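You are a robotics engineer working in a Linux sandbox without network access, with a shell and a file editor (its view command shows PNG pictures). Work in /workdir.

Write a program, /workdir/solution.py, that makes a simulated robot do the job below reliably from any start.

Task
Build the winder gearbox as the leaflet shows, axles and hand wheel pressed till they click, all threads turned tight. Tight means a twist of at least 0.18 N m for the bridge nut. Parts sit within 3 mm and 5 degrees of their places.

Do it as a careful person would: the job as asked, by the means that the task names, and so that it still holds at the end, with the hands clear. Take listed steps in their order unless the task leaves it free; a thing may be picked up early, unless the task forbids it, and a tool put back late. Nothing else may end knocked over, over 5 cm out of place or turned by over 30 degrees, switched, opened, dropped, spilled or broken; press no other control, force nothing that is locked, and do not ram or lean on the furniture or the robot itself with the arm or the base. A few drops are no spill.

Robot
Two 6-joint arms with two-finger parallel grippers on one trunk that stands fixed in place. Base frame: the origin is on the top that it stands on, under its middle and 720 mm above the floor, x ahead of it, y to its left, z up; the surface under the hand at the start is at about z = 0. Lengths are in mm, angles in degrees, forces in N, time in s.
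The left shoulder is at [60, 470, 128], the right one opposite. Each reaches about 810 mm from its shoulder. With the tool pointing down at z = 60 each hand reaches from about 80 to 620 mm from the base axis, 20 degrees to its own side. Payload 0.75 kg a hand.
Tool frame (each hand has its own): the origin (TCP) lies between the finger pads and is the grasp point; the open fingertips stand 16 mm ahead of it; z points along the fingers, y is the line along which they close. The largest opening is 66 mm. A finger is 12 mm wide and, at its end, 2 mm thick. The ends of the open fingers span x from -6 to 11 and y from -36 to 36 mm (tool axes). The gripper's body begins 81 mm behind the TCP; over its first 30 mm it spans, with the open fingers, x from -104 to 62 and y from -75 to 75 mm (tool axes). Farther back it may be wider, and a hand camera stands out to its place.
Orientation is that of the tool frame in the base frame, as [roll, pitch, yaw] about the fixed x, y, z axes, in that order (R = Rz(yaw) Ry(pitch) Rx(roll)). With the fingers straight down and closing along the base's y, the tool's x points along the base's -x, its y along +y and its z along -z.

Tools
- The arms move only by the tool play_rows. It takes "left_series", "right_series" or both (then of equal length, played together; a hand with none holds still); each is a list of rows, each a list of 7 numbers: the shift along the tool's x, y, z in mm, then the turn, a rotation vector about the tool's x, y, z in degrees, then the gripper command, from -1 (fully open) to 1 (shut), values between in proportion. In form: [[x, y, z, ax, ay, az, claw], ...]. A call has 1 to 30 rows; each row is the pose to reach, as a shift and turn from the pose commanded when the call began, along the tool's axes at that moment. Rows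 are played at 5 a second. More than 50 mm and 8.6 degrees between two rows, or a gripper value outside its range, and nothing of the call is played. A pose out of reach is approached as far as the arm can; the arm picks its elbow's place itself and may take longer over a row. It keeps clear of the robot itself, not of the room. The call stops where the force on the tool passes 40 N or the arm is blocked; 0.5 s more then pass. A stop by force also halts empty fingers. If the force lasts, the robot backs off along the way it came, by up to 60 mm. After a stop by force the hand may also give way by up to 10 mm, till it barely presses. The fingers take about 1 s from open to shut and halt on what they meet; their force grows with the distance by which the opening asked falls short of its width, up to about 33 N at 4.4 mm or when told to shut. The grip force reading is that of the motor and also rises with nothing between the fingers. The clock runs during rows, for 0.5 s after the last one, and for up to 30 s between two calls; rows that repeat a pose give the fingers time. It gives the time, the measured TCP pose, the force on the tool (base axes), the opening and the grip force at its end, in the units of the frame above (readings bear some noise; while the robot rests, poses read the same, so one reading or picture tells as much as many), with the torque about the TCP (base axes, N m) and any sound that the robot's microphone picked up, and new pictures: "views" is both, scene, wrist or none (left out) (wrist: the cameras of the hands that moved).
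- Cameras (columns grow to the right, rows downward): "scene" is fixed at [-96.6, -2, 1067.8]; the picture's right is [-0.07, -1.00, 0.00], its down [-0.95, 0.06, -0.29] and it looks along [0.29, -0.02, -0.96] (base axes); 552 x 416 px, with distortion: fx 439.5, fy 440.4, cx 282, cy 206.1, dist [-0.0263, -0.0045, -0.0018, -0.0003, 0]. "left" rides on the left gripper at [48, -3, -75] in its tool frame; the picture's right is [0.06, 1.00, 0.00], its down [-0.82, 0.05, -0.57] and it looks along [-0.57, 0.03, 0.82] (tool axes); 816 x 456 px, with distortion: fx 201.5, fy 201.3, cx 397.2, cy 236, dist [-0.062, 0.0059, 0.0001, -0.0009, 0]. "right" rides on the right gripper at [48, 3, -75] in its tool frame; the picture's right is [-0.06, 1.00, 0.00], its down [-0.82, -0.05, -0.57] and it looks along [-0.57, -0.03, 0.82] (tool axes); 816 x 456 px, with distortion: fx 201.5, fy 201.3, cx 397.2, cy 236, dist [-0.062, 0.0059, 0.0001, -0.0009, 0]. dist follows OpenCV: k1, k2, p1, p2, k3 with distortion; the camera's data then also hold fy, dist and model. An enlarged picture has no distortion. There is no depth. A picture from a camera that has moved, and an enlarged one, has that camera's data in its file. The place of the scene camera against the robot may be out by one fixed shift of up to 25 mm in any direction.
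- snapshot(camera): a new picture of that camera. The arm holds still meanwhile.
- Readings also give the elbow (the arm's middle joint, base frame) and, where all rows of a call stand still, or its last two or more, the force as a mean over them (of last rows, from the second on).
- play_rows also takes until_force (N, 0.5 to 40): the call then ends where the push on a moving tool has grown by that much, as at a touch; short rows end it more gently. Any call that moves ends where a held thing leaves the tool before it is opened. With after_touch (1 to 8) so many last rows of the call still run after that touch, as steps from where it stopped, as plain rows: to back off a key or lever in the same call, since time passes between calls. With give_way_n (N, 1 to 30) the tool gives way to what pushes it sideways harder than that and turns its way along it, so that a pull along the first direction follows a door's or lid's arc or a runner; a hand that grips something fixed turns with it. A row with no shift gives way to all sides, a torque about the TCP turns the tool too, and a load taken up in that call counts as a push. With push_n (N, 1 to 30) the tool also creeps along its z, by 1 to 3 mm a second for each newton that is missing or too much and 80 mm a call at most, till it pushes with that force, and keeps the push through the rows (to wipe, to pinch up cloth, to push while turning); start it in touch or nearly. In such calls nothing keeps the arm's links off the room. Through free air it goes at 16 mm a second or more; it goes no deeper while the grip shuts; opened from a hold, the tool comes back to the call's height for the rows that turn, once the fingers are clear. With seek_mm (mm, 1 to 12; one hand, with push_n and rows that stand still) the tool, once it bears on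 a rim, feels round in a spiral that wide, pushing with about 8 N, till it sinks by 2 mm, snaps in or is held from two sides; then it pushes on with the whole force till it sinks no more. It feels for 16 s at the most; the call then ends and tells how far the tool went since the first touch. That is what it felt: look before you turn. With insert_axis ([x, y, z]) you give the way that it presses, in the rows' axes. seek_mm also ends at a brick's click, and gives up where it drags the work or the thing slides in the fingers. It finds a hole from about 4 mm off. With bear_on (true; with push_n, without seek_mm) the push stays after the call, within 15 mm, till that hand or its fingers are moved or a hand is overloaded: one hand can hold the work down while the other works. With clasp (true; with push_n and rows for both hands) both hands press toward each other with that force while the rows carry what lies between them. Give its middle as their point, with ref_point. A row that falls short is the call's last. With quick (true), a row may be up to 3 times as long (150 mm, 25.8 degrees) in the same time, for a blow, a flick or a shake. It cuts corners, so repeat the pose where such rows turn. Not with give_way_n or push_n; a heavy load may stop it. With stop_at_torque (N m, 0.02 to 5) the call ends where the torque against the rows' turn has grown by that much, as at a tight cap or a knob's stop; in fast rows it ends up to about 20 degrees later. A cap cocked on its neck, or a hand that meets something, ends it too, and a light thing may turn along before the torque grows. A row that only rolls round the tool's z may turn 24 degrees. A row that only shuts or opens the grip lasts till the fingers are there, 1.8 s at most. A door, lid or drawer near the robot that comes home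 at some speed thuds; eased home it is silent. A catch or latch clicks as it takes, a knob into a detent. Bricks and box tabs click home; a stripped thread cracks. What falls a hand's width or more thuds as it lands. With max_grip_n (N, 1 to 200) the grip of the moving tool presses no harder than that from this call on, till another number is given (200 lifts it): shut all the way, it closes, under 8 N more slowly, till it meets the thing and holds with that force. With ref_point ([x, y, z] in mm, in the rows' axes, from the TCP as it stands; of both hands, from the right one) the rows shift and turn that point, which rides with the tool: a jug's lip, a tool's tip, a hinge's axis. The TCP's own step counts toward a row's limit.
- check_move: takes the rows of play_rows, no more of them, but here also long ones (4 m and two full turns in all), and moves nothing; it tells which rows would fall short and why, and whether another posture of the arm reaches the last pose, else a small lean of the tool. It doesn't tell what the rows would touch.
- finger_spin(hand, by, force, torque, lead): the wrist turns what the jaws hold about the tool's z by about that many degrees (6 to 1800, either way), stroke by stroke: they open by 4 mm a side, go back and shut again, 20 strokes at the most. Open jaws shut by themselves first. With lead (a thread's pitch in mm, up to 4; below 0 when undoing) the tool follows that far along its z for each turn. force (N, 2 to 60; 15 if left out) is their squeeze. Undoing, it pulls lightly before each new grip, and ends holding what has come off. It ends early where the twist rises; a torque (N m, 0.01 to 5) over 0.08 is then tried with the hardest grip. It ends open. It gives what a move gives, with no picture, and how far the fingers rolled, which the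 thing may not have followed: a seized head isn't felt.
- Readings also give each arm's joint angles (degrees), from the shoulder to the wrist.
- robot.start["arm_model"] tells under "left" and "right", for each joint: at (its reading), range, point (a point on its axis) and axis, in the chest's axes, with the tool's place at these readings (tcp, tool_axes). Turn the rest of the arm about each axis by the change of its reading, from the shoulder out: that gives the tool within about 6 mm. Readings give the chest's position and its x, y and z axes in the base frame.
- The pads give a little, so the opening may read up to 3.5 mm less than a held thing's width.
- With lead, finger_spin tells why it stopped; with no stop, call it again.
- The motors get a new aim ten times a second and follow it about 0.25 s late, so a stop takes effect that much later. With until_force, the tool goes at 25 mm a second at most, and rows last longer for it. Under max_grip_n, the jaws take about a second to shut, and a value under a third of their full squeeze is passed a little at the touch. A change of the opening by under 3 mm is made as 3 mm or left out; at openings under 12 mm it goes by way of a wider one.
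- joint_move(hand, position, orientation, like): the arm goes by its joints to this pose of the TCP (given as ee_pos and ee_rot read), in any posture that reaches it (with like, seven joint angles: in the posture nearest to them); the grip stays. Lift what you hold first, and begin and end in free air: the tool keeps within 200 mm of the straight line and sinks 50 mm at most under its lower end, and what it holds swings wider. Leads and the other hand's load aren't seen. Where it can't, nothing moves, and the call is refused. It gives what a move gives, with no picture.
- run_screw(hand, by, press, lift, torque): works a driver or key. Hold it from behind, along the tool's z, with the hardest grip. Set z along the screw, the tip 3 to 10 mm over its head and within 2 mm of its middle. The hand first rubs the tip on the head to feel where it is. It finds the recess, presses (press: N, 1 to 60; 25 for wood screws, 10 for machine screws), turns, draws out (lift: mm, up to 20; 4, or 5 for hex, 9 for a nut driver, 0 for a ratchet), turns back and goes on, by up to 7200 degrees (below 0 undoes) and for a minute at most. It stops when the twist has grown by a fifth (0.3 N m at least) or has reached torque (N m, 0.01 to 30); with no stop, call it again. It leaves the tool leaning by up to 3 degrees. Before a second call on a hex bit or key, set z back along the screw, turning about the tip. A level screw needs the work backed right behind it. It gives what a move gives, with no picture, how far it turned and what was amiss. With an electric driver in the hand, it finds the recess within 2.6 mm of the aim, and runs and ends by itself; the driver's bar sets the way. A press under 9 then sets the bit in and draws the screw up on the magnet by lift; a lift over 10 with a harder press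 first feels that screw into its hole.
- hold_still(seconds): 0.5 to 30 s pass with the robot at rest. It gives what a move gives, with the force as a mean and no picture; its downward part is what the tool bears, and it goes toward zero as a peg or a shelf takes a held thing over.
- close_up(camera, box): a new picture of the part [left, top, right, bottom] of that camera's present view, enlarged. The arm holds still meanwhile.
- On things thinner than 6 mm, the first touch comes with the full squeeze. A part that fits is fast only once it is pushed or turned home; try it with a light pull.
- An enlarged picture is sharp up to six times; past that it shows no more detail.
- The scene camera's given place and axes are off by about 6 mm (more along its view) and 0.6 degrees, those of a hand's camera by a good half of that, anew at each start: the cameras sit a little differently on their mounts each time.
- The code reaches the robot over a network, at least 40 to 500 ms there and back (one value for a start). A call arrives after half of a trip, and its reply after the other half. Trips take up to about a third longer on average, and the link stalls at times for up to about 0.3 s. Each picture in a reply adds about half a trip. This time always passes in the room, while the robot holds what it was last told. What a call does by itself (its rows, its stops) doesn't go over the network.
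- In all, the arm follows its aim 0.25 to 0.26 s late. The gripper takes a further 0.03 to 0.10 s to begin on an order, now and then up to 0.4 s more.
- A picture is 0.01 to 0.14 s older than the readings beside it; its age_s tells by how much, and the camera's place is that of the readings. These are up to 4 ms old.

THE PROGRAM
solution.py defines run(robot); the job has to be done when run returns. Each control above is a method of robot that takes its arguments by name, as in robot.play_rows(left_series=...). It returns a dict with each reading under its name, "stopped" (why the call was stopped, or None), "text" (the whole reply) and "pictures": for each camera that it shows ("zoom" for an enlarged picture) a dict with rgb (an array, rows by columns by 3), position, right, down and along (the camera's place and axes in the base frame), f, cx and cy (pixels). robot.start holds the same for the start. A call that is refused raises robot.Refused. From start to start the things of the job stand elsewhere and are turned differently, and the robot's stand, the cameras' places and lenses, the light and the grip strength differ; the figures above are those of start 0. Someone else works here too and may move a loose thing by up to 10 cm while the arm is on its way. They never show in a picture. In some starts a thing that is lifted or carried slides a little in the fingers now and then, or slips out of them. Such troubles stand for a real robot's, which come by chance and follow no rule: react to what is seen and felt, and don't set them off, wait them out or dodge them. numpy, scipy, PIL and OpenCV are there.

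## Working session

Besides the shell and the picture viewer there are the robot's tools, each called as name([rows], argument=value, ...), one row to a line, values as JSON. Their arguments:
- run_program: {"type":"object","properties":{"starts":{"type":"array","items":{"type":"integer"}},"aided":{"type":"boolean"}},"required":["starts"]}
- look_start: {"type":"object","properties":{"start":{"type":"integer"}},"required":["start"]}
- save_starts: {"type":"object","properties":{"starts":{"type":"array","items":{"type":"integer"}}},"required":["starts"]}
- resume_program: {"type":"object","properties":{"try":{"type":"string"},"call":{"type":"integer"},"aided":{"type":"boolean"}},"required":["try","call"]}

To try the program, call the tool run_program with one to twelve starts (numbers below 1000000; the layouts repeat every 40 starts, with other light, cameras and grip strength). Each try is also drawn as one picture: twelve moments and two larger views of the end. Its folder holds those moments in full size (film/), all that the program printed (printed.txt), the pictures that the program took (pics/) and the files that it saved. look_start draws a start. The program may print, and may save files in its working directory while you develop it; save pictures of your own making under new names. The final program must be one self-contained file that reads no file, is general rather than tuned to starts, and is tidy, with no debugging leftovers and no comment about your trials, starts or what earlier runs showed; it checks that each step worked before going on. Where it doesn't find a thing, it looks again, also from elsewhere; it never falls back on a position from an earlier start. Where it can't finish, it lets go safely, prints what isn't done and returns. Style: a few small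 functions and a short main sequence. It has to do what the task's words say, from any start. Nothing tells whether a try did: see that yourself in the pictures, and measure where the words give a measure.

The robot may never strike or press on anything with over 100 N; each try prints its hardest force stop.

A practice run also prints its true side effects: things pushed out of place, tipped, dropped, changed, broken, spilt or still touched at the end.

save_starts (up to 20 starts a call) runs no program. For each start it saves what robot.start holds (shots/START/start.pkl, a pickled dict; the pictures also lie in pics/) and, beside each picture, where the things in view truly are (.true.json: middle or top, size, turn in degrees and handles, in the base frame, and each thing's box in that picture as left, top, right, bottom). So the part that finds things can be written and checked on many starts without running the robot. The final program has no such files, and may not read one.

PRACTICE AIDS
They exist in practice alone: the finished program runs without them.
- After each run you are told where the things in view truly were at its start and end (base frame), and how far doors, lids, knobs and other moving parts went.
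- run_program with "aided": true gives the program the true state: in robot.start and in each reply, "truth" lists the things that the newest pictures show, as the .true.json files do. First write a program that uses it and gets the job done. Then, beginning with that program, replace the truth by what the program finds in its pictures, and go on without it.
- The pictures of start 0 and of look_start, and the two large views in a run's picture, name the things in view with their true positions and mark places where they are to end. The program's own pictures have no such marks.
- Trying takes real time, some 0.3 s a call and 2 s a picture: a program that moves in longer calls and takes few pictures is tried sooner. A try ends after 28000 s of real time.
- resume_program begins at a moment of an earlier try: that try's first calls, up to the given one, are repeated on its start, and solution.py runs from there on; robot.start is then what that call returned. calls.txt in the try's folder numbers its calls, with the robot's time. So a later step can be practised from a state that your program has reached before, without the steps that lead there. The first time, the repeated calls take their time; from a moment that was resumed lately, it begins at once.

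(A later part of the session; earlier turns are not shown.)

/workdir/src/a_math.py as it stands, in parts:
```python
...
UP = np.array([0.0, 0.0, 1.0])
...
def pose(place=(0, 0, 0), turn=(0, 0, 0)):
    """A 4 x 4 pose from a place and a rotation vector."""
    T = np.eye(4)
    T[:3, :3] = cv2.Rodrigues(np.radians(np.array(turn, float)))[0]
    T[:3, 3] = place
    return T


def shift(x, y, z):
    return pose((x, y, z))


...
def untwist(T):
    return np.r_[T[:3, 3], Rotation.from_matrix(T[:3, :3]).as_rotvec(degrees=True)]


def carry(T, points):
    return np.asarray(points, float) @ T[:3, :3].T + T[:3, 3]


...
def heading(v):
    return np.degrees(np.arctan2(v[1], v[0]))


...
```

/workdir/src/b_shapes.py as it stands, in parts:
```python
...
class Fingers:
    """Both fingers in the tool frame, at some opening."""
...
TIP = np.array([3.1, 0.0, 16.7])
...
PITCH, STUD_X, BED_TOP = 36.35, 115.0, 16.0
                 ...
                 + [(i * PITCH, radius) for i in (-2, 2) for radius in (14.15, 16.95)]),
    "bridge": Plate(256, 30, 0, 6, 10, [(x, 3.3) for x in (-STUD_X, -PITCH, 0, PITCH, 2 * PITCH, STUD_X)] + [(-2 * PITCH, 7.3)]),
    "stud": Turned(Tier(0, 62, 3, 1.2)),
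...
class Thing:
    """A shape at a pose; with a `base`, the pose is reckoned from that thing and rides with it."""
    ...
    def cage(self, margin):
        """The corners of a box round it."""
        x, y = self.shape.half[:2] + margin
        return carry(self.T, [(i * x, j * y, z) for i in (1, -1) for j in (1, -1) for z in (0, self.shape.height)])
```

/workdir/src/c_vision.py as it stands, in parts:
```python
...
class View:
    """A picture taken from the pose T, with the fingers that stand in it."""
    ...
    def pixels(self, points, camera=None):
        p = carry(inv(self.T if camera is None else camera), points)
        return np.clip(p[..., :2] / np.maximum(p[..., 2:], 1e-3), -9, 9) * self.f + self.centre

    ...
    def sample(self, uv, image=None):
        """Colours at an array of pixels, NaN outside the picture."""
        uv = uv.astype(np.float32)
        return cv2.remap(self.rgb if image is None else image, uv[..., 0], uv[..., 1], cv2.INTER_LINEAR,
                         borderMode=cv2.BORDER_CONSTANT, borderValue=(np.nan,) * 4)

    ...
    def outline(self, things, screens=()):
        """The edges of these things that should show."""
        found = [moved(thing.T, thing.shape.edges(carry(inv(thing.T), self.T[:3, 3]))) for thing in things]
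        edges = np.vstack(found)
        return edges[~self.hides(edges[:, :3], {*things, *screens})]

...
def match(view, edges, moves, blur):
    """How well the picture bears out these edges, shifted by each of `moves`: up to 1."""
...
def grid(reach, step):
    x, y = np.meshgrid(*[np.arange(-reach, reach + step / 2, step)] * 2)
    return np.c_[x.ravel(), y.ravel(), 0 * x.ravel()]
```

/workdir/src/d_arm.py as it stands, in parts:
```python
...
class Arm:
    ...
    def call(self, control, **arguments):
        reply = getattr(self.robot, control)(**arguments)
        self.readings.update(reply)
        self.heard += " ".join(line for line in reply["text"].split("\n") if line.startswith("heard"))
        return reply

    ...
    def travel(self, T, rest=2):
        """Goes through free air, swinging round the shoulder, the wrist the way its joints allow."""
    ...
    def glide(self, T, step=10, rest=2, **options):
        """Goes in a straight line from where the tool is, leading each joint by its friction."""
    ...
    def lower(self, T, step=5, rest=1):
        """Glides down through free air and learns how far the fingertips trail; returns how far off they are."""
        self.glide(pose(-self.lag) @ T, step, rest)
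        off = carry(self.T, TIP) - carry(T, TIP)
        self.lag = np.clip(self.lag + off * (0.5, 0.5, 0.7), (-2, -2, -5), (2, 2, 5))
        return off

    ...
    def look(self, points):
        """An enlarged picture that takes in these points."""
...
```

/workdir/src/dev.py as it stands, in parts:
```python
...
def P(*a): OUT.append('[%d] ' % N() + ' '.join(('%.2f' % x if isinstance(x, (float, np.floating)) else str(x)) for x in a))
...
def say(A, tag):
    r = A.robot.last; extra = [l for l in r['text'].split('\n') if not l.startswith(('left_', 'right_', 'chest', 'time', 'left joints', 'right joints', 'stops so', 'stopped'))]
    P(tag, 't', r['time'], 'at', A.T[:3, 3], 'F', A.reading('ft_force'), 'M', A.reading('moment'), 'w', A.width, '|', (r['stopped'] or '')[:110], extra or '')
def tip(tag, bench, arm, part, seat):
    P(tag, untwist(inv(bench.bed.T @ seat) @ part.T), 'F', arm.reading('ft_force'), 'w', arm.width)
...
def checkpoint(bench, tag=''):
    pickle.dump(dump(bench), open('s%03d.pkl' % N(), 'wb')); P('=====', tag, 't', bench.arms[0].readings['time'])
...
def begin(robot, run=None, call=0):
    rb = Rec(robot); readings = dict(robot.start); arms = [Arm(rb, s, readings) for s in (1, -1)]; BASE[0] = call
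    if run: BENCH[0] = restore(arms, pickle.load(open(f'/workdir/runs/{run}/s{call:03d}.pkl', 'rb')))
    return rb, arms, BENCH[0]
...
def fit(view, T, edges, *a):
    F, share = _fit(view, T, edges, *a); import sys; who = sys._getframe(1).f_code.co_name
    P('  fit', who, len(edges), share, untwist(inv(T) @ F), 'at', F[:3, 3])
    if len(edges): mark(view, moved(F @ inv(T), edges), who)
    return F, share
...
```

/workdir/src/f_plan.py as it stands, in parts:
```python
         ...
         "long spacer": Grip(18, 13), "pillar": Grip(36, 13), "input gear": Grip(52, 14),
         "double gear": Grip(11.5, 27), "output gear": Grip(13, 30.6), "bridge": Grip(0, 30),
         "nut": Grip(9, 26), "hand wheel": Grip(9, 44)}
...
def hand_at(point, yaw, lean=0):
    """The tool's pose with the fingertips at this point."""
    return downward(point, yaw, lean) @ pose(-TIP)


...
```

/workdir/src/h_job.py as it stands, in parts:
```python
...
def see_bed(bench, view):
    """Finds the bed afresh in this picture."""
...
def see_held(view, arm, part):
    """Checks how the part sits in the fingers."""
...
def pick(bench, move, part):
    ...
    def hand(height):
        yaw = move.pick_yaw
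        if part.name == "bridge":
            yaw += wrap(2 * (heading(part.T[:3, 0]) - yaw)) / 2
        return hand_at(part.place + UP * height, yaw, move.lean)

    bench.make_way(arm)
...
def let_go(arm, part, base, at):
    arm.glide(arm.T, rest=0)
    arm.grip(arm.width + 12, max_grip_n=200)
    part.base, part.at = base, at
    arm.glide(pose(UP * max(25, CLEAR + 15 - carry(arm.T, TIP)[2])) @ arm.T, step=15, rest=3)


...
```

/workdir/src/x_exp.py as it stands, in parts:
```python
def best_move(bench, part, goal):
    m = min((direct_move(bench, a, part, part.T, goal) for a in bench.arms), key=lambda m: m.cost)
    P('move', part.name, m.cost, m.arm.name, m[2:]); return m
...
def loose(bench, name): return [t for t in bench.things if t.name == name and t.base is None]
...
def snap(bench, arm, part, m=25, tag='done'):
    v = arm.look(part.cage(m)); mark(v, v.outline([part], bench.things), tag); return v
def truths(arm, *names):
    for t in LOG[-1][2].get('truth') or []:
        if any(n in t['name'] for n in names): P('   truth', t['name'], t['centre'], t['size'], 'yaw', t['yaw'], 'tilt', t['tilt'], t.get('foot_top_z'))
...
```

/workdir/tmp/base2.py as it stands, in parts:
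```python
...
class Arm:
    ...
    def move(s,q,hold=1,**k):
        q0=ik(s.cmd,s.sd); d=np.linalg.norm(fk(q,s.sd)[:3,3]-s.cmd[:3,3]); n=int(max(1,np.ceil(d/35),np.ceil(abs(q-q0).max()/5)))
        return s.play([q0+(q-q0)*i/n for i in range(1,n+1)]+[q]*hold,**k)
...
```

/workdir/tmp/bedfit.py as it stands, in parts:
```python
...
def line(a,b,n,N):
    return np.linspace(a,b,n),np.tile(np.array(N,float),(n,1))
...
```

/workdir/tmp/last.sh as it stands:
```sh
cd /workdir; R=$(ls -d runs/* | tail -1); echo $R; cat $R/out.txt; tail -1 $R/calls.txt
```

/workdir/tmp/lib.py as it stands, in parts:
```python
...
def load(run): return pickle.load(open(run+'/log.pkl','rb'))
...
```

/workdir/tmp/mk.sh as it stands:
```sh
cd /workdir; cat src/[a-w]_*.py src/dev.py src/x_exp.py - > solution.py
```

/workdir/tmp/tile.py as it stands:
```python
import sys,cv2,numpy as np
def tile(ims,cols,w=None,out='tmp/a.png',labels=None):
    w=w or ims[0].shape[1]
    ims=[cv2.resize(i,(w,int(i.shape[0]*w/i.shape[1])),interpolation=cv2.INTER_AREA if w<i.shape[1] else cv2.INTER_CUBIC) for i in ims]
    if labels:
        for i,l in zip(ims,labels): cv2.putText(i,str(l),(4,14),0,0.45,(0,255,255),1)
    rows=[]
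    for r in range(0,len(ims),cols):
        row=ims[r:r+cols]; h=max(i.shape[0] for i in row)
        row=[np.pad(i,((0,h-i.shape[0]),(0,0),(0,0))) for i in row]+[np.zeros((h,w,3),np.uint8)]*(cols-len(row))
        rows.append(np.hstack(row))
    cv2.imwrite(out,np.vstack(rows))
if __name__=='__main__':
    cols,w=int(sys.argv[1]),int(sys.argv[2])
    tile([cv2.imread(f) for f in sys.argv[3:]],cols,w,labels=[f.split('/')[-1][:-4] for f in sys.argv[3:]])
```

resume_program(try="022_start0", call=271, aided=true)

```text
start 0: the program ran to its end; ended at 924 s after 203 calls; force stops 0; side effects: none; picture: runs/025_start0/film.png
truly, at the start (base frame, mm): gearbox bed middle [213.0, 36.0, 39.0], turned -102.0 degrees; short spacer middle [295.0, 310.0, 4.0], turned 98.0 degrees; medium spacer middle [298.0, 371.0, 9.0], turned 66.0 degrees; long spacer middle [132.0, 202.0, 13.0], turned 2.0 degrees; input gear middle [182.0, -403.0, 34.0], turned -75.0 degrees; double gear middle [333.0, -167.0, 9.0], turned -42.0 degrees; double gear middle [87.0, -269.0, 9.0], turned -8.0 degrees; double gear middle [109.0, -156.0, 9.0], turned 8.0 degrees; output gear middle [277.0, -267.0, 10.0], turned 142.0 degrees; pillar middle [207.0, 362.0, 24.0], turned 174.0 degrees; pillar middle [308.0, 188.0, 24.0], turned 51.0 degrees; gearbox bridge middle [350.0, 40.0, 15.0], turned -90.0 degrees; gear axle middle [355.0, 391.0, 38.0], turned -90.0 degrees; gear axle middle [355.0, 353.0, 38.0], turned -90.0 degrees; gear axle middle [355.0, 315.0, 38.0], turned -90.0 degrees; gear axle middle [355.0, 277.0, 38.0], turned -90.0 degrees
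truly, at the end (base frame, mm): gearbox bed middle [213.0, 36.0, 39.0], turned -102.0 degrees; short spacer middle [212.0, 36.0, 20.0], turned 23.0 degrees; medium spacer middle [205.0, 1.0, 25.0], turned -17.0 degrees; long spacer middle [197.0, -35.0, 29.0], turned -10.0 degrees; input gear middle [228.0, 108.0, 50.0], turned -22.0 degrees; double gear middle [220.0, 72.0, 25.0], turned -5.0 degrees; double gear middle [212.0, 37.0, 33.0], turned -18.0 degrees; double gear middle [205.0, 1.0, 42.0], turned 8.0 degrees; output gear middle [198.0, -35.0, 53.0], turned 172.0 degrees; pillar middle [237.0, 148.0, 40.0], turned 129.0 degrees; pillar middle [189.0, -76.0, 40.0], turned -13.0 degrees; gearbox bridge middle [350.0, 40.0, 15.0], turned -90.0 degrees; gear axle middle [220.0, 72.0, 38.0], turned -115.0 degrees; gear axle middle [213.0, 36.0, 38.0], turned -120.0 degrees; gear axle middle [205.0, 1.0, 38.0], turned -117.0 degrees; gear axle middle [198.0, -35.0, 38.0], turned -117.0 degrees
```

```bash
cd /workdir; sh tmp/last.sh | grep -v "fit see_held\|fit locate\|] held" | cut -c1-150
```

```text
runs/025_start0
[271] 0.00 (0, 210, 240)
[278] gripped 12.60 [-0.06  0.23 51.92]
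[285] set [-0.24  0.27 -0.48]
[288] ===== input gear t 549.90
[288] move input gear 3.61 left (16, 105, 120)
[295] gripped 12.60 [ 0.55 -0.33 52.66]
[301]   fit see_bed 1173 0.59 [-0.72 -0.34 -0.01  0.01  0.01 -0.15] at [207.56  39.9   -1.9 ]
[302] off [ 0.88  0.56 -0.1 ]
[304] off [ 0.64  0.63 -0.47]
[306] off [ 0.83  0.19 -0.7 ]
[306] hover [ 0.68  0.62 58.3   0.06 -0.05  0.15] F [0.2, 1.1, 1.8] w 13.60
[307] enter [-0.43 -0.33 47.46  0.2  -0.04  0.34] F [0.9, -0.1, 3.8] w 13.60
[308] seen [-0.32 -0.27 47.41  0.2  -0.14  0.37] F [0.9, -0.1, 3.8] w 13.60
[312]    truth input gear [227.0, 108.0, 50.0] [27.0, 27.0, 67.0] yaw -22.00 tilt 0 [16.0, 83.0]
[312] ===== double gear t 597.00
[312] move double gear 1.88 right (8, 225, 255)
[319] gripped 26.20 [ 0.16  0.19 11.6 ]
[324]   fit see_bed 273 0.59 [ 0.3   0.59 -0.07  0.03 -0.02  0.14] at [208.08  39.49  -1.97]
[325] off [0.18 0.07 1.06]
[325] hover [ 0.24 -0.01 60.06  0.04 -0.22  0.15] F [0.8, 2.1, 4.5] w 26.20
[326] enter [ 0.14  0.04 47.57  0.18 -0.22  0.12] F [0.2, 1.4, 3.3] w 26.20
[327] heard: pop
[327] down [ 0.41  0.1   6.96  0.19 -0.2  -0.25] F [-0.2, -2.5, 11.6] w 26.20
[328] 3 [ 0.22 -0.42  4.73  0.23  0.13  3.01] F [-3.7, -12.0, 0.0] w 26.20
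[329] 6 [ 0.45 -0.24  2.65 -0.02 -0.11  5.84] F [-1.0, -4.3, 1.5] w 26.20
[336]   fit see_bed 328 0.73 [-0.29 -0.45 -0.01 -0.03 -0.01 -0.01] at [207.7   39.87  -1.97]
[340] press 6 [-0.77 -0.89 -0.77] [0.3, -1.8, 12.2]
[341] heard: snap
[341] press 10 [-1.07 -0.02 -0.82] [-0.8, 1.6, 13.6]
[342] ===== double gear t 662.50
[342] move double gear 0.41 right (0, 270, 255)
[349] gripped 25.80 [-0.43 -0.73 11.56]
[354]   fit see_bed 204 0.78 [ 0.25  0.4  -0.23  0.04 -0.02 -0.03] at [208.04  39.54  -2.2 ]
[355] off [1.44 1.58 2.11]
[357] off [ 0.93  0.07 -1.58]
[359] off [ 0.29 -0.61 -2.26]
[359] hover [ 0.12 -0.65 47.74  0.05  0.03 -0.2 ] F [1.7, 6.3, 2.5] w 25.80
[360] enter [-0.84 -0.03 37.03 -0.31  0.01  0.11] F [2.4, 5.9, 2.5] w 25.80
[361] down [-0.21 -0.2   6.28  0.06 -0.17 -0.02] F [1.1, 5.5, 13.9] w 25.80
[362] 3 [-0.11  0.11  5.92  0.13 -0.02  2.99] F [-3.3, -9.7, 2.6] w 25.80
[363] 6 [-0.09 -0.18  3.31 -0.01 -0.    5.68] F [-1.0, 0.9, 3.6] w 25.80
[367] ===== double gear t 712.80
[367] move double gear 0.12 right (0, 255, 255)
[373] gripped 25.80 [-0.28 -0.15 11.97]
[378]   fit see_bed 453 0.77 [ 0.16 -0.22 -0.01  0.03 -0.01  0.05] at [207.78  39.42  -2.22]
[379] off [-0.01  0.43  0.31]
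[379] hover [ 0.32  0.28 41.31 -0.11 -0.06  0.12] F [1.5, 2.6, 3.3] w 25.80
[380] enter [ 0.05  0.06 30.1   0.05 -0.21 -0.01] F [-0.4, 1.5, 3.9] w 25.80
[381] down [-0.3  -0.29  0.11 -0.01 -0.03  0.03] F [0.0, 1.9, 4.5] w 25.80
[383] heard: pop
[387]   fit see_bed 378 0.82 [-0.27  0.25  0.    0.04 -0.02 -0.11] at [208.08  39.64  -2.22]
[390] heard: snap
[391] ===== output gear t 757.40
[391] move output gear 0.00 right (0, 225, 255)
[397] gripped 28.60 [ 0.31  1.15 12.92]
[402]   fit see_bed 364 0.70 [ 0.22 -0.38  0.07  0.05 -0.    0.07] at [207.66  39.49  -2.15]
[403] off [ 1.91  0.56 -0.07]
[405] off [-0.41 -0.03  0.14]
[405] hover [ 0.39  0.03 32.15 -0.02  0.08 -0.01] F [0.3, 1.7, 3.6] w 28.60
[406] enter [ 0.11 -0.3  20.16  0.18  0.05 -0.  ] F [0.7, 1.3, 3.2] w 28.60
[407] heard: pop
[407] down [-0.24 -0.42 -0.49 -0.12  0.12 -0.02] F [0.4, 7.1, 7.7] w 28.60
[414]   fit see_bed 293 0.63 [ 0.19  0.47 -0.17 -0.02  0.01  0.05] at [208.09  39.22  -2.31]
[418] heard: snap
[418] press 6 [-0.61 -0.31 -0.35] [2.2, -4.0, 10.9]
[419] ===== pillar t 815.10
[419] move pillar 0.02 left (0, 150, 105)
[425] gripped 12.80 [-0.6   0.27 36.83]
[430]   fit see_bed 294 0.52 [-0.37 -0.58  0.22 -0.01  0.01 -0.1 ] at [207.59  39.7   -2.1 ]
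[431] off [0.05 0.04 0.47]
[431] hover [ 0.15 -0.07 67.47 -0.01 -0.23 -0.  ] F [0.5, -0.4, 3.1] w 12.80
[432] enter [ 0.4  -0.34 55.49 -0.09 -0.19  0.04] F [2.0, 1.0, 3.1] w 12.80
[433] down [ 0.67 -0.05  0.85 -0.06 -0.17 -0.11] F [-0.6, -0.3, 11.6] w 12.80
[437] ===== pillar t 848.70
[437] move pillar 2.50 left (8, 135, 75)
[443] gripped 12.40 [ 0.02  0.18 35.99]
[448]   fit see_bed 253 0.66 [ 1.2   0.79 -0.13 -0.02  0.02  0.12] at [208.12  38.36  -2.22]
[449] off [ 0.35 -0.67 -0.52]
[449] hover [ 0.42 -0.67 66.48 -0.09  0.03 -0.11] F [1.1, -1.4, 2.3] w 12.40
[450] enter [ 0.58 -2.07 63.72 -0.82 -0.19  0.01] F [4.2, -14.6, 7.3] w 12.20
[452] off [-1.12  0.07  0.28]
[454] off [-0.67  0.54 -3.63]
[456] off [-0.14 -0.3   2.5 ]
[456] hover [-0.17 -2.01 69.5   0.01  0.01 -0.08] F [2.1, -11.9, 2.9] w 12.20
[457] enter [-0.22 -3.22 63.82 -0.82 -0.19 -0.19] F [2.4, -14.0, 8.1] w 12.20
[459] off [ 0.32  0.29 -3.27]
[461] off [ 0.69 -0.57  2.66]
[463] off [-0.11 -0.55 -0.97]
[463] hover [-0.02  1.21 66.03  0.12  0.11 -0.03] F [5.2, -17.7, 2.4] w 12.20
[464] enter [ 0.32  0.54 57.79 -0.11 -0.15 -0.23] F [4.6, -17.0, 2.5] w 12.20
[465] down [-0.35  0.83  1.44 -0.02  0.08 -0.14] F [1.1, -2.8, 8.5] w 12.20
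[469] ===== bridge t 907.00
[474] ===== end t 923.50
474 924.0 s close_up
```

```bash
cd /workdir; R=runs/025_start0; ls $R/m47*; python3 tmp/tile.py 2 816 $R/m47*_bridge.jpg $R/m308_see_held.jpg $R/m448_see_bed.jpg
```

```text
runs/025_start0/m472_bridge.jpg
runs/025_start0/m474_bridge.jpg
```

View /workdir/tmp/a.png

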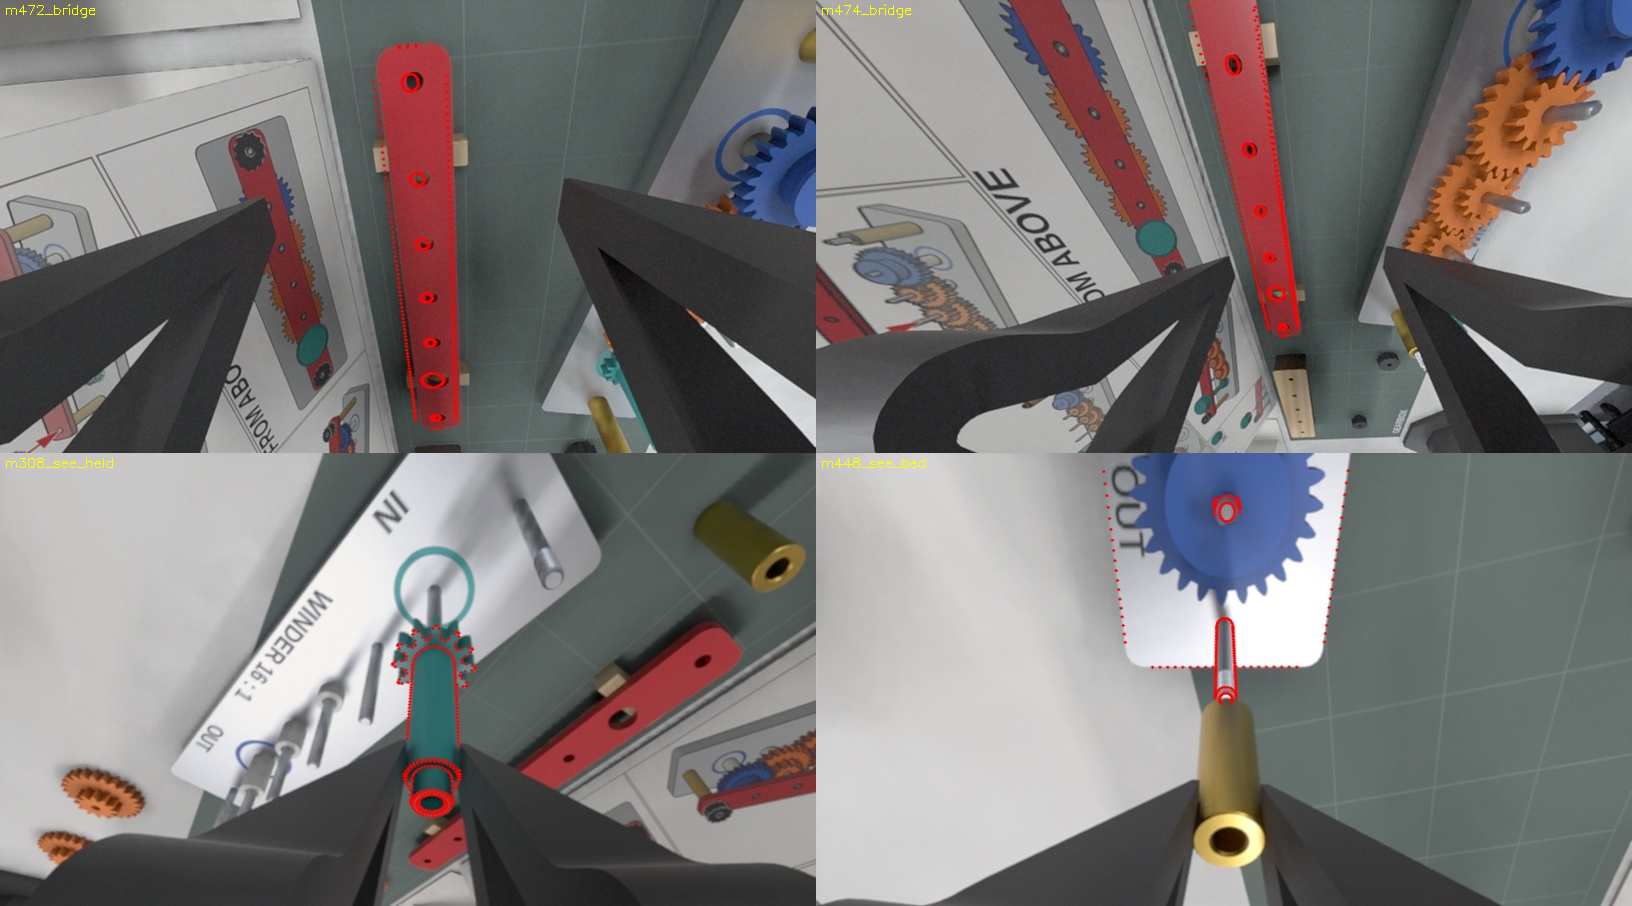

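```bash
cd /workdir; ls runs/025_start0/pics | tail -5; cat >> tmp/off.py <<'EOF'
def views(run):
    V=pickle.load(open(f'/workdir/runs/{run}/views.pkl','rb')); F=sorted(glob.glob(f'/workdir/runs/{run}/pics/*zoom*.png'))[-len(V):]; out=[]
    for d,f in zip(V,F):
        v=View(dict(rgb=cv2.imread(f)[...,::-1],f=d['f'][0],fy=d['f'][1],cx=d['centre'][0],cy=d['centre'][1]),d['T'],Thing('fingers',d['tool'],shape=Fingers(d['width'])))
        v.__dict__.update({k:d[k] for k in ('n','who','side','q','state','truth','tool')}); v.file=f; out.append(v)
    return out
EOF
python3 - <<'EOF'
exec(open('/workdir/tmp/off.py').read())
V=views('025_start0'); print(len(V),V[-1].n,V[-1].file)
ims=[]
for v in V[-2:]:
    b=Thing('bridge',pose((348,42,10),(0,0,-90)))
    e=v.outline([b]); mv=grid(6,.8); b.at=pose(mv[match(v,e,mv,.5).argmax()])@b.at
    T,s=fit(v,b.T,v.outline([b]),np.array([3,3,2,.3,.3,3])); b.at=T; print(untwist(T),s)
    g=grid(140,0.2).reshape(1401,1401,3)[600:801]+6*UP
    im=np.nan_to_num(v.sample(v.pixels(carry(T,g))))[...,::-1]; im=(255*(np.clip(im-8,0,255)/255)**.7).astype(np.uint8).copy()
    for x in range(-135,140,5): cv2.line(im,(700+5*x,0),(700+5*x,12 if x%10==0 else 6),(0,255,255))
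    for p in b.shape.rims[b.shape.rims[:,2]>5]: im[int(round(100+5*p[1])),int(round(700+5*p[0]))]=(0,255,255)
    ims.append(im)
tile(ims,1)
EOF
```

```text
527_zoom.png
531_zoom.json
531_zoom.png
533_zoom.json
533_zoom.png
37 474 /workdir/runs/025_start0/pics/533_zoom.png
[345.16  43.12  10.97  -0.09  -0.1  -89.56] 0.9054615562286963
[345.82  43.92  10.41  -0.02  -0.11 -89.48] 0.9472584978720651
```

View /workdir/tmp/a.png

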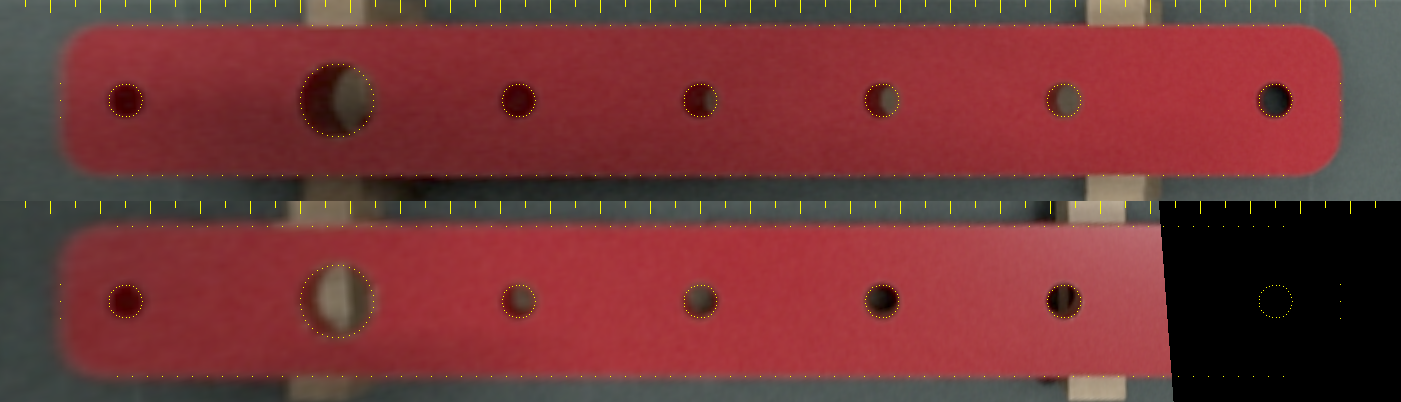

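```bash
cd /workdir; sed -i 's/\[(x, 3.3) for x in/[(x, 3.45) for x in/; s/(-2 \* PITCH, 7.3)/(-2 * PITCH, 7.45)/' src/b_shapes.py; sed -i 's/"bridge": Grip(0, 30)/"bridge": Grip(1, 30)/' src/f_plan.py; sh tmp/mk.sh <<'EOF'
@guarded
def run(robot):
    rb, arms, bench = begin(robot, '025_start0', 469)
    part = loose(bench, 'bridge')[0]; bed = bench.bed; seat = shift(0, 0, 64)
    m = best_move(bench, part, bed.T @ seat); arm = m.arm
    pick(bench, m, part); checkpoint(bench, 'held')
    def hand(z): return bed.T @ shift(0, 0, z) @ inv(part.at)
    def see():
        v = arm.look(np.vstack([part.cage(6), bed.cage(3)]))
        T, s = fit(v, part.T, v.outline([part]), np.array([2, 1, 2, 2, 3, .5]), (3, 2, 1, .6, .4)); part.at = inv(arm.T) @ T
        see_bed(bench, v); tip('seen', bench, arm, part, seat); truths(arm, 'bridge')
    arm.travel(hand(112), rest=0); arm.glide(hand(98), step=20, rest=4); see()
    for k in range(3):
        off = arm.lower(hand(85), rest=2); tip('hover', bench, arm, part, seat)
        if norm(off[:2]) < .6: break
        arm.glide(hand(98), rest=1)
    see()
    for z in (75, 70, 63):
        arm.glide(pose(-arm.lag) @ hand(z), step=4); tip(z, bench, arm, part, seat); see()
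    let_go(arm, part, bed, seat); snap(bench, arm, part, 5); truths(arm, 'bridge', 'axle', 'input')
EOF
```

```text
(no output)
```

resume_program(try="025_start0", call=469, aided=true)

```text
start 0: the program ran to its end; ended at 952 s after 28 calls; force stops 0; side effects: none; picture: runs/026_start0/film.png
truly, at the start (base frame, mm): gearbox bed middle [213.0, 36.0, 39.0], turned -102.0 degrees; short spacer middle [295.0, 310.0, 4.0], turned 98.0 degrees; medium spacer middle [298.0, 371.0, 9.0], turned 66.0 degrees; long spacer middle [132.0, 202.0, 13.0], turned 2.0 degrees; input gear middle [182.0, -403.0, 34.0], turned -75.0 degrees; double gear middle [333.0, -167.0, 9.0], turned -42.0 degrees; double gear middle [87.0, -269.0, 9.0], turned -8.0 degrees; double gear middle [109.0, -156.0, 9.0], turned 8.0 degrees; output gear middle [277.0, -267.0, 10.0], turned 142.0 degrees; pillar middle [207.0, 362.0, 24.0], turned 174.0 degrees; pillar middle [308.0, 188.0, 24.0], turned 51.0 degrees; gearbox bridge middle [350.0, 40.0, 15.0], turned -90.0 degrees; gear axle middle [355.0, 391.0, 38.0], turned -90.0 degrees; gear axle middle [355.0, 353.0, 38.0], turned -90.0 degrees; gear axle middle [355.0, 315.0, 38.0], turned -90.0 degrees; gear axle middle [355.0, 277.0, 38.0], turned -90.0 degrees
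truly, at the end (base frame, mm): gearbox bed middle [213.0, 36.0, 39.0], turned -102.0 degrees; short spacer middle [212.0, 36.0, 20.0], turned 23.0 degrees; medium spacer middle [205.0, 1.0, 25.0], turned -17.0 degrees; long spacer middle [197.0, -35.0, 29.0], turned -10.0 degrees; input gear middle [228.0, 108.0, 50.0], turned -22.0 degrees; double gear middle [220.0, 72.0, 25.0], turned -5.0 degrees; double gear middle [212.0, 37.0, 33.0], turned -18.0 degrees; double gear middle [205.0, 1.0, 42.0], turned 8.0 degrees; output gear middle [198.0, -35.0, 53.0], turned 172.0 degrees; pillar middle [189.0, -76.0, 40.0], turned -13.0 degrees; gearbox bridge middle [212.0, 37.0, 67.0], turned -102.0 degrees; gear axle middle [228.0, 108.0, 38.0], turned -165.0 degrees; gear axle middle [220.0, 72.0, 38.0], turned -115.0 degrees; gear axle middle [213.0, 36.0, 38.0], turned -120.0 degrees; gear axle middle [205.0, 1.0, 38.0], turned -117.0 degrees; gear axle middle [198.0, -35.0, 38.0], turned -117.0 degrees
```

```bash
cd /workdir; sh tmp/last.sh | cut -c1-150; R=$(ls -d runs/* | tail -1); python3 tmp/tile.py 2 816 $(ls $R/m*_see.jpg | sed -n '1p;3p') $(ls $R/m*_see_bed.jpg | head -1) $R/m*done.jpg
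```

```text
runs/026_start0
[469] move bridge 0.17 left (0, np.float64(90.0), np.float64(78.59770617408824))
[471]   fit locate 343 1.00 [ 0.43 -0.13 -0.07  0.    0.09  0.33] at [344.67  44.37   9.93]
[473]   fit locate 329 0.72 [ 0.28 -0.37 -0.07  0.01  0.1   0.02] at [344.5   44.28   9.86]
[475] gripped 29.40 [-0.18 -0.    1.73]
[477] ===== held t 921.90
[480]   fit see 301 0.63 [ 0.16 -0.03 -0.4  -0.12  0.13  0.14] at [208.38  38.68  94.8 ]
[480]   fit see_bed 117 0.95 [-0.39 -0.46  0.85  0.    0.03 -0.05] at [207.74  38.84  -1.38]
[480] seen [-0.03  0.9  32.17 -0.11  0.25  0.3 ] F [6.1, -13.7, -0.4] w 29.40
[480]    truth gearbox bridge [213.0, 36.0, 100.0] [256.0, 30.0, 6.0] yaw -102.00 tilt 0 [97.0, 103.0]
[481] hover [-0.44  0.42 20.48  0.07 -0.16  0.14] F [0.9, -1.0, 3.3] w 29.40
[483] hover [-0.6   0.38 20.53 -0.04  0.03  0.04] F [1.5, -0.7, 3.1] w 29.40
[485] hover [-0.76 -0.03 20.66 -0.03  0.14  0.05] F [-0.3, 0.7, 2.3] w 29.40
[487]   fit see 304 0.68 [ 0.17  0.16  0.2   0.07  0.27 -0.09] at [208.35  37.56  97.89]
[487]   fit see_bed 118 0.93 [-0.36 -0.07  0.04  0.    0.01  0.04] at [207.75  39.2   -1.34]
[487] seen [ 1.42  1.16 35.23 -0.04  0.51 -0.01] F [0.5, -1.0, -5.6] w 29.40
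[487]    truth gearbox bridge [213.0, 35.0, 103.0] [256.0, 30.0, 6.0] yaw -102.00 tilt 0 [100.0, 107.0]
[488] 75 [ 1.22 -0.52 11.12 -0.07 -0.01 -0.04] F [0.2, -0.7, 3.6] w 29.40
[489]   fit see 308 0.73 [-0.11 -0.16 -0.23 -0.2  -0.14  0.06] at [206.67  38.24  73.55]
[489]   fit see_bed 106 0.95 [-0.81 -0.23 -0.29  0.    0.   -0.12] at [207.68  40.04  -1.63]
[489] seen [ 1.91 -0.44 11.18 -0.27 -0.15  0.15] F [0.2, -0.7, 3.6] w 29.40
[489]    truth gearbox bridge [212.0, 36.0, 79.0] [256.0, 30.0, 6.0] yaw -102.00 tilt 0 [75.0, 83.0]
[490] 70 [0.08 0.66 6.47 0.34 0.15 0.16] F [1.0, -2.1, 3.0] w 29.40
[491]   fit see 304 0.69 [ 0.01  0.04 -0.16 -0.2  -0.14 -0.03] at [208.16  39.79  68.68]
[491]   fit see_bed 148 0.85 [ 0.02  0.12 -0.16 -0.01  0.    0.04] at [207.8   40.    -1.79]
[491] seen [ 0.07  0.56  6.47  0.14 -0.    0.09] F [1.0, -2.1, 3.0] w 29.40
[491]    truth gearbox bridge [213.0, 37.0, 74.0] [256.0, 30.0, 6.0] yaw -102.00 tilt 1 [71.0, 78.0]
[492] 63 [ 0.02 -0.1  -0.9  -0.07  0.09  0.05] F [0.4, 2.1, 3.4] w 29.40
[493]   fit see 304 0.68 [ 0.   -0.01 -0.08  0.31 -0.13 -0.02] at [207.53  39.97  61.23]
[493]   fit see_bed 326 0.66 [-0.04  0.04 -0.14 -0.01  0.01 -0.02] at [207.85  40.03  -1.93]
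[493] seen [ 0.06 -0.16 -0.84  0.25 -0.05  0.05] F [0.4, 2.1, 3.4] w 29.40
[493]    truth gearbox bridge [212.0, 37.0, 67.0] [256.0, 30.0, 6.0] yaw -102.00 tilt 0 [64.0, 70.0]
[497]    truth input gear [228.0, 108.0, 50.0] [27.0, 27.0, 67.0] yaw -22.00 tilt 0 [16.0, 83.0]
[497]    truth gearbox bridge [212.0, 37.0, 67.0] [256.0, 30.0, 6.0] yaw -102.00 tilt 0 [64.0, 70.0]
[497]    truth gear axle [228.0, 108.0, 38.0] [6.0, 6.0, 64.0] yaw -165.00 tilt 0 [6.0, 70.0]
[497]    truth gear axle [220.0, 72.0, 38.0] [6.0, 6.0, 64.0] yaw -115.00 tilt 0 [6.0, 70.0]
[497]    truth gear axle [213.0, 36.0, 38.0] [6.0, 6.0, 64.0] yaw -120.00 tilt 0 [6.0, 70.0]
[497]    truth gear axle [205.0, 1.0, 38.0] [6.0, 6.0, 64.0] yaw -117.00 tilt 0 [6.0, 70.0]
[497]    truth gear axle [198.0, -35.0, 38.0] [6.0, 6.0, 64.0] yaw -117.00 tilt 0 [6.0, 70.0]
[497] ===== end t 951.40
497 951.8 s close_up
```

View /workdir/tmp/a.png

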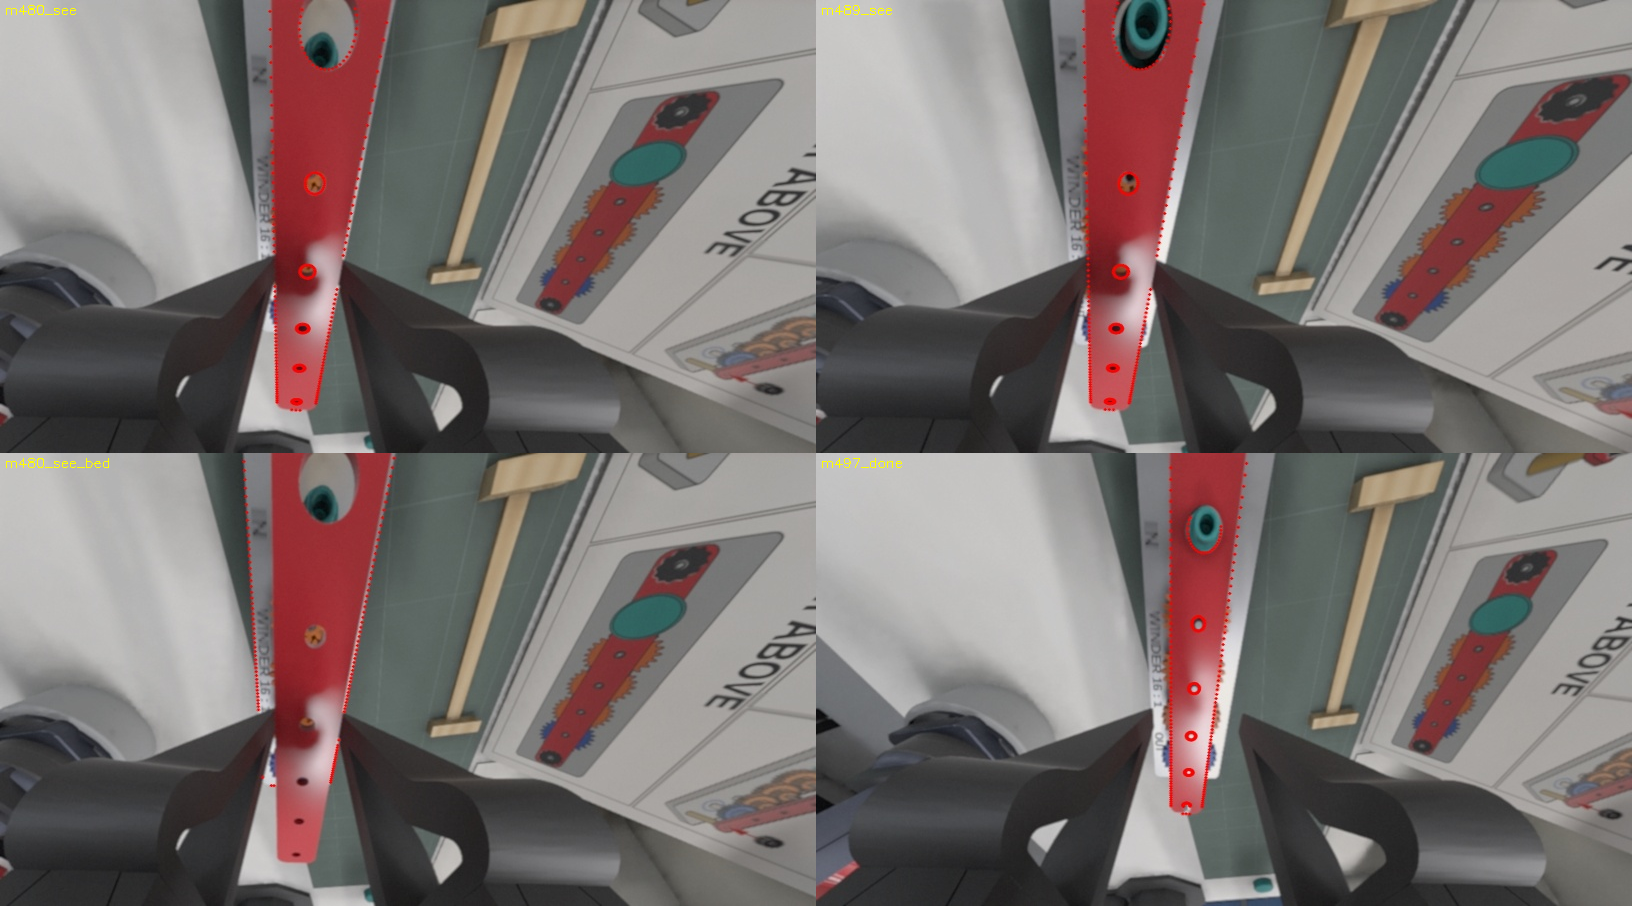

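```bash
cd /workdir; python3 - <<'EOF'
p='src/h_job.py'; s=open(p).read()
s=s.replace('''        return hand_at(part.place + UP * height, yaw, move.lean)
''','''        return hand_at(part.place + UP * height, yaw, move.lean) @ shift(TIP[0] * (part.name == "nut"), 0, 0)
''')
open(p,'w').write(s)
EOF
sh tmp/mk.sh <<'EOF'
@guarded
def run(robot):
    rb, arms, bench = begin(robot, '026_start0', 497)
    part = loose(bench, 'nut')[0]; bed = bench.bed; x = -STUD_X
    m = best_move(bench, part, bed.T @ shift(x, 0, 70)); arm = m.arm
    pick(bench, m, part); truths(arm, 'nut')
    seat = pose((x, 0, 70), (0, 0, heading(part.T[:3, 0]) + m.place_yaw - m.pick_yaw - heading(bed.T[:3, 0])))
    def hand(z): return bed.T @ shift(0, 0, z - 70) @ seat @ inv(part.at)
    arm.travel(hand(112), rest=0); arm.glide(hand(96), step=20, rest=4)
    view = arm.look(np.vstack([part.cage(6), carry(bench.bed.T, grid(42, 84) + (x, 0, BED_TOP))]))
    see_held(view, arm, part); see_bed(bench, view)
    for k in range(3):
        off = arm.lower(hand(83), rest=2); tip('hover', bench, arm, part, seat)
        if norm(off[:2]) < .6 or k == 2: break
        arm.glide(hand(96), rest=1)
    arm.glide(pose(-arm.lag) @ hand(72), step=4); tip('enter', bench, arm, part, seat); snap(bench, arm, part); truths(arm, 'nut')
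    checkpoint(bench, 'on')
    for by in (360, 720, 1800, 1800):
        r = arm.call('finger_spin', hand=arm.name, by=by, lead=1.5, torque=0.25); say(arm, by); tip('spun', bench, arm, part, seat); P('q', arm.q)
        snap(bench, arm, part); truths(arm, 'nut', 'bed')
EOF
```

```text
(no output)
```

resume_program(try="026_start0", call=497, aided=true)

```text
start 0: the program ran to its end; ended at 1187 s after 26 calls; force stops 0; side effects: gb nut0 is still touched; picture: runs/027_start0/film.png
truly, at the start (base frame, mm): gearbox bed middle [213.0, 36.0, 39.0], turned -102.0 degrees; short spacer middle [295.0, 310.0, 4.0], turned 98.0 degrees; medium spacer middle [298.0, 371.0, 9.0], turned 66.0 degrees; long spacer middle [132.0, 202.0, 13.0], turned 2.0 degrees; input gear middle [182.0, -403.0, 34.0], turned -75.0 degrees; double gear middle [333.0, -167.0, 9.0], turned -42.0 degrees; double gear middle [87.0, -269.0, 9.0], turned -8.0 degrees; double gear middle [109.0, -156.0, 9.0], turned 8.0 degrees; output gear middle [277.0, -267.0, 10.0], turned 142.0 degrees; pillar middle [207.0, 362.0, 24.0], turned 174.0 degrees; pillar middle [308.0, 188.0, 24.0], turned 51.0 degrees; gearbox bridge middle [350.0, 40.0, 15.0], turned -90.0 degrees; gear axle middle [355.0, 391.0, 38.0], turned -90.0 degrees; gear axle middle [355.0, 353.0, 38.0], turned -90.0 degrees; gear axle middle [355.0, 315.0, 38.0], turned -90.0 degrees; gear axle middle [355.0, 277.0, 38.0], turned -90.0 degrees
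truly, at the end (base frame, mm): gearbox bed middle [210.0, 38.0, 39.0], turned -100.0 degrees; long spacer middle [197.0, -34.0, 29.0], turned -8.0 degrees; input gear middle [223.0, 109.0, 50.0], turned -19.0 degrees; double gear middle [217.0, 73.0, 25.0], turned -4.0 degrees; double gear middle [210.0, 38.0, 33.0], turned -16.0 degrees; double gear middle [203.0, 2.0, 42.0], turned 10.0 degrees; output gear middle [197.0, -34.0, 53.0], turned 174.0 degrees; pillar middle [231.0, 150.0, 40.0], turned 130.0 degrees; pillar middle [190.0, -75.0, 40.0], turned -12.0 degrees; gearbox bridge middle [210.0, 37.0, 67.0], turned -101.0 degrees; gear axle middle [216.0, 74.0, 38.0], turned -113.0 degrees; gear axle middle [203.0, 2.0, 38.0], turned -115.0 degrees; gear axle middle [197.0, -34.0, 38.0], turned -115.0 degrees; bridge nut middle [231.0, 151.0, 83.0], turned -65.0 degrees; bridge nut middle [258.0, 397.0, 8.0], turned -156.0 degrees; hand wheel middle [295.0, -440.0, 8.0], turned 177.0 degrees
```

```bash
cd /workdir; sh tmp/last.sh | sed "s/'truth.*//" | cut -c1-500; R=$(ls -d runs/* | tail -1); python3 tmp/tile.py 3 540 $(ls $R/m*_locate.jpg | tail -1) $R/m*_see_held.jpg $R/m*_see_bed.jpg $(ls $R/m*done.jpg | sed -n '1p;2p;5p')
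```

```text
runs/027_start0
[497] move nut 0.00 left (0, 120, 120)
[499]   fit locate 77 0.63 [-0.09 -0.25  0.04 -0.   -0.    0.27] at [224.94 236.54  -1.96]
[501]   fit locate 77 0.75 [-0.29  0.19  0.25 -0.01 -0.01 -1.23] at [224.03 236.89  -1.71]
[503] gripped 24.60 [-1.33  3.02  9.43]
[505]    truth bridge nut [234.0, 230.0, 108.0] [26.0, 26.0, 15.0] yaw 125.00 tilt 1 [101.0, 116.0]
[508]   fit see_held 77 0.63 [ 0.41 -0.73  0.21  0.07  0.04  0.22] at [229.97 151.87  93.21]
[508]   fit see_held 77 0.63 [ 0.08 -0.04 -0.21  0.05  0.09 -0.16] at [229.81 152.08  93.79]
[508] held [np.float64(0.8375393675702345), np.float64(0.6981525360735014)] [array([-0.84,  0.08, -0.21]), array([-0.57,  0.05, -0.79])]
[508]   fit see_bed 214 0.78 [-0.09 -0.87  0.04 -0.   -0.   -0.05] at [207.01  40.29  -1.89]
[509] hover [ 0.14 -0.96 12.39 -0.04  0.01  0.12] F [-1.6, 0.9, 3.5] w 24.60
[511] hover [ 0.22 -1.03 13.71  0.05  0.05  0.13] F [2.1, 0.2, 3.3] w 24.60
[513] hover [-0.01  0.35 12.76 -0.28 -0.19 -0.08] F [0.4, -1.4, 3.4] w 24.60
[514] enter [ 0.06  0.3   5.18 -0.19 -0.14 -0.01] F [0.0, 1.1, 10.9] w 24.60
[515]    truth bridge nut [236.0, 149.0, 83.0] [26.0, 26.0, 15.0] yaw 124.00 tilt 0 [76.0, 91.0]
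[515] ===== on t 982.40
[516] STOP the twist at the wrist rose to the torque asked for
[516] 360 t 1053.90 at [231.86 150.51  94.14] F [-0.8, 1.4, 0.1] M [-0.05, -0.06, -0.14] w 66.00 | the twist at the wrist rose to the torque asked for ['fingers rolled: 129.0', 'strokes: 5']
[516] spun [   0.79   -1.8    -0.      1.1     1.55 -127.48] F [-0.8, 1.4, 0.1] w 66.00
[516] q [-61.95   6.08 108.16  -0.85  63.25 125.03]
[517]    truth gearbox bed [212.0, 37.0, 39.0] [260.0, 76.0, 78.0] yaw -101.00 tilt 0 [0.0, 78.0]
[517]    truth bridge nut [235.0, 149.0, 83.0] [26.0, 26.0, 15.0] yaw -42.00 tilt 0 [75.0, 90.0]
[518] 720 t 1120.00 at [232.78 146.34  85.69] F [2.0, 1.5, 3.8] M [0.01, -0.06, -0.03] w 65.80 |  ['fingers rolled: 33.0', 'strokes: 4']
[518] spun [  3.01  -4.83  -8.39  -4.81  -3.83 179.49] F [2.0, 1.5, 3.8] w 65.80
[518] q [-63.56   7.72 107.79   2.22  62.24 175.01]
[519]    truth gearbox bed [212.0, 37.0, 39.0] [260.0, 76.0, 78.0] yaw -101.00 tilt 0 [0.0, 78.0]
[519]    truth bridge nut [235.0, 149.0, 83.0] [26.0, 26.0, 15.0] yaw -73.00 tilt 0 [75.0, 90.0]
[520] STOP the grip shut on nothing
[520] heard: pop
[520] 1800 t 1183.20 at [234.71 140.43  98.56] F [2.1, -2.4, 1.6] M [-0.08, 0.07, -0.03] w 0.00 | the grip shut on nothing ['heard: pop', 'fingers rolled: 1.0', 'strokes: 1']
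[520] spun [   3.93  -11.1     4.46    4.77    2.87 -159.36] F [2.1, -2.4, 1.6] w 0.00
[520] q [-63.71   7.74 105.06   2.11  65.02 154.12]
[521]    truth gearbox bed [210.0, 38.0, 39.0] [260.0, 76.0, 78.0] yaw -100.00 tilt 0 [0.0, 78.0]
[521]    truth bridge nut [231.0, 151.0, 83.0] [26.0, 26.0, 15.0] yaw -65.00 tilt 0 [75.0, 90.0]
[521]    truth bridge nut [258.0, 397.0, 8.0] [26.0, 26.0, 15.0] yaw -156.00 tilt 0 [0.0, 15.0]
[522] STOP the jaws are shut, and hold nothing
[522] 1800 t 1186.30 at [234.5  140.63  98.28] F [1.0, -1.5, 0.6] M [-0.08, 0.0, -0.09] w 0.00 | the jaws are shut, and hold nothing ['fingers rolled: 0.0', 'strokes: 0']
[522] spun [   3.71  -10.84    4.18    4.69    2.99 -159.37] F [1.0, -1.5, 0.6] w 0.00
[522] q [-63.7    7.77 105.08   2.06  65.06 154.15]
[523]    truth gearbox bed [210.0, 38.0, 39.0] [260.0, 76.0, 78.0] yaw -100.00 tilt 0 [0.0, 78.0]
[523]    truth bridge nut [231.0, 151.0, 83.0] [26.0, 26.0, 15.0] yaw -65.00 tilt 0 [75.0, 90.0]
[523]    truth bridge nut [258.0, 397.0, 8.0] [26.0, 26.0, 15.0] yaw -156.00 tilt 0 [0.0, 15.0]
[523] ===== end t 1186.30
523 1186.7 s close_up
```

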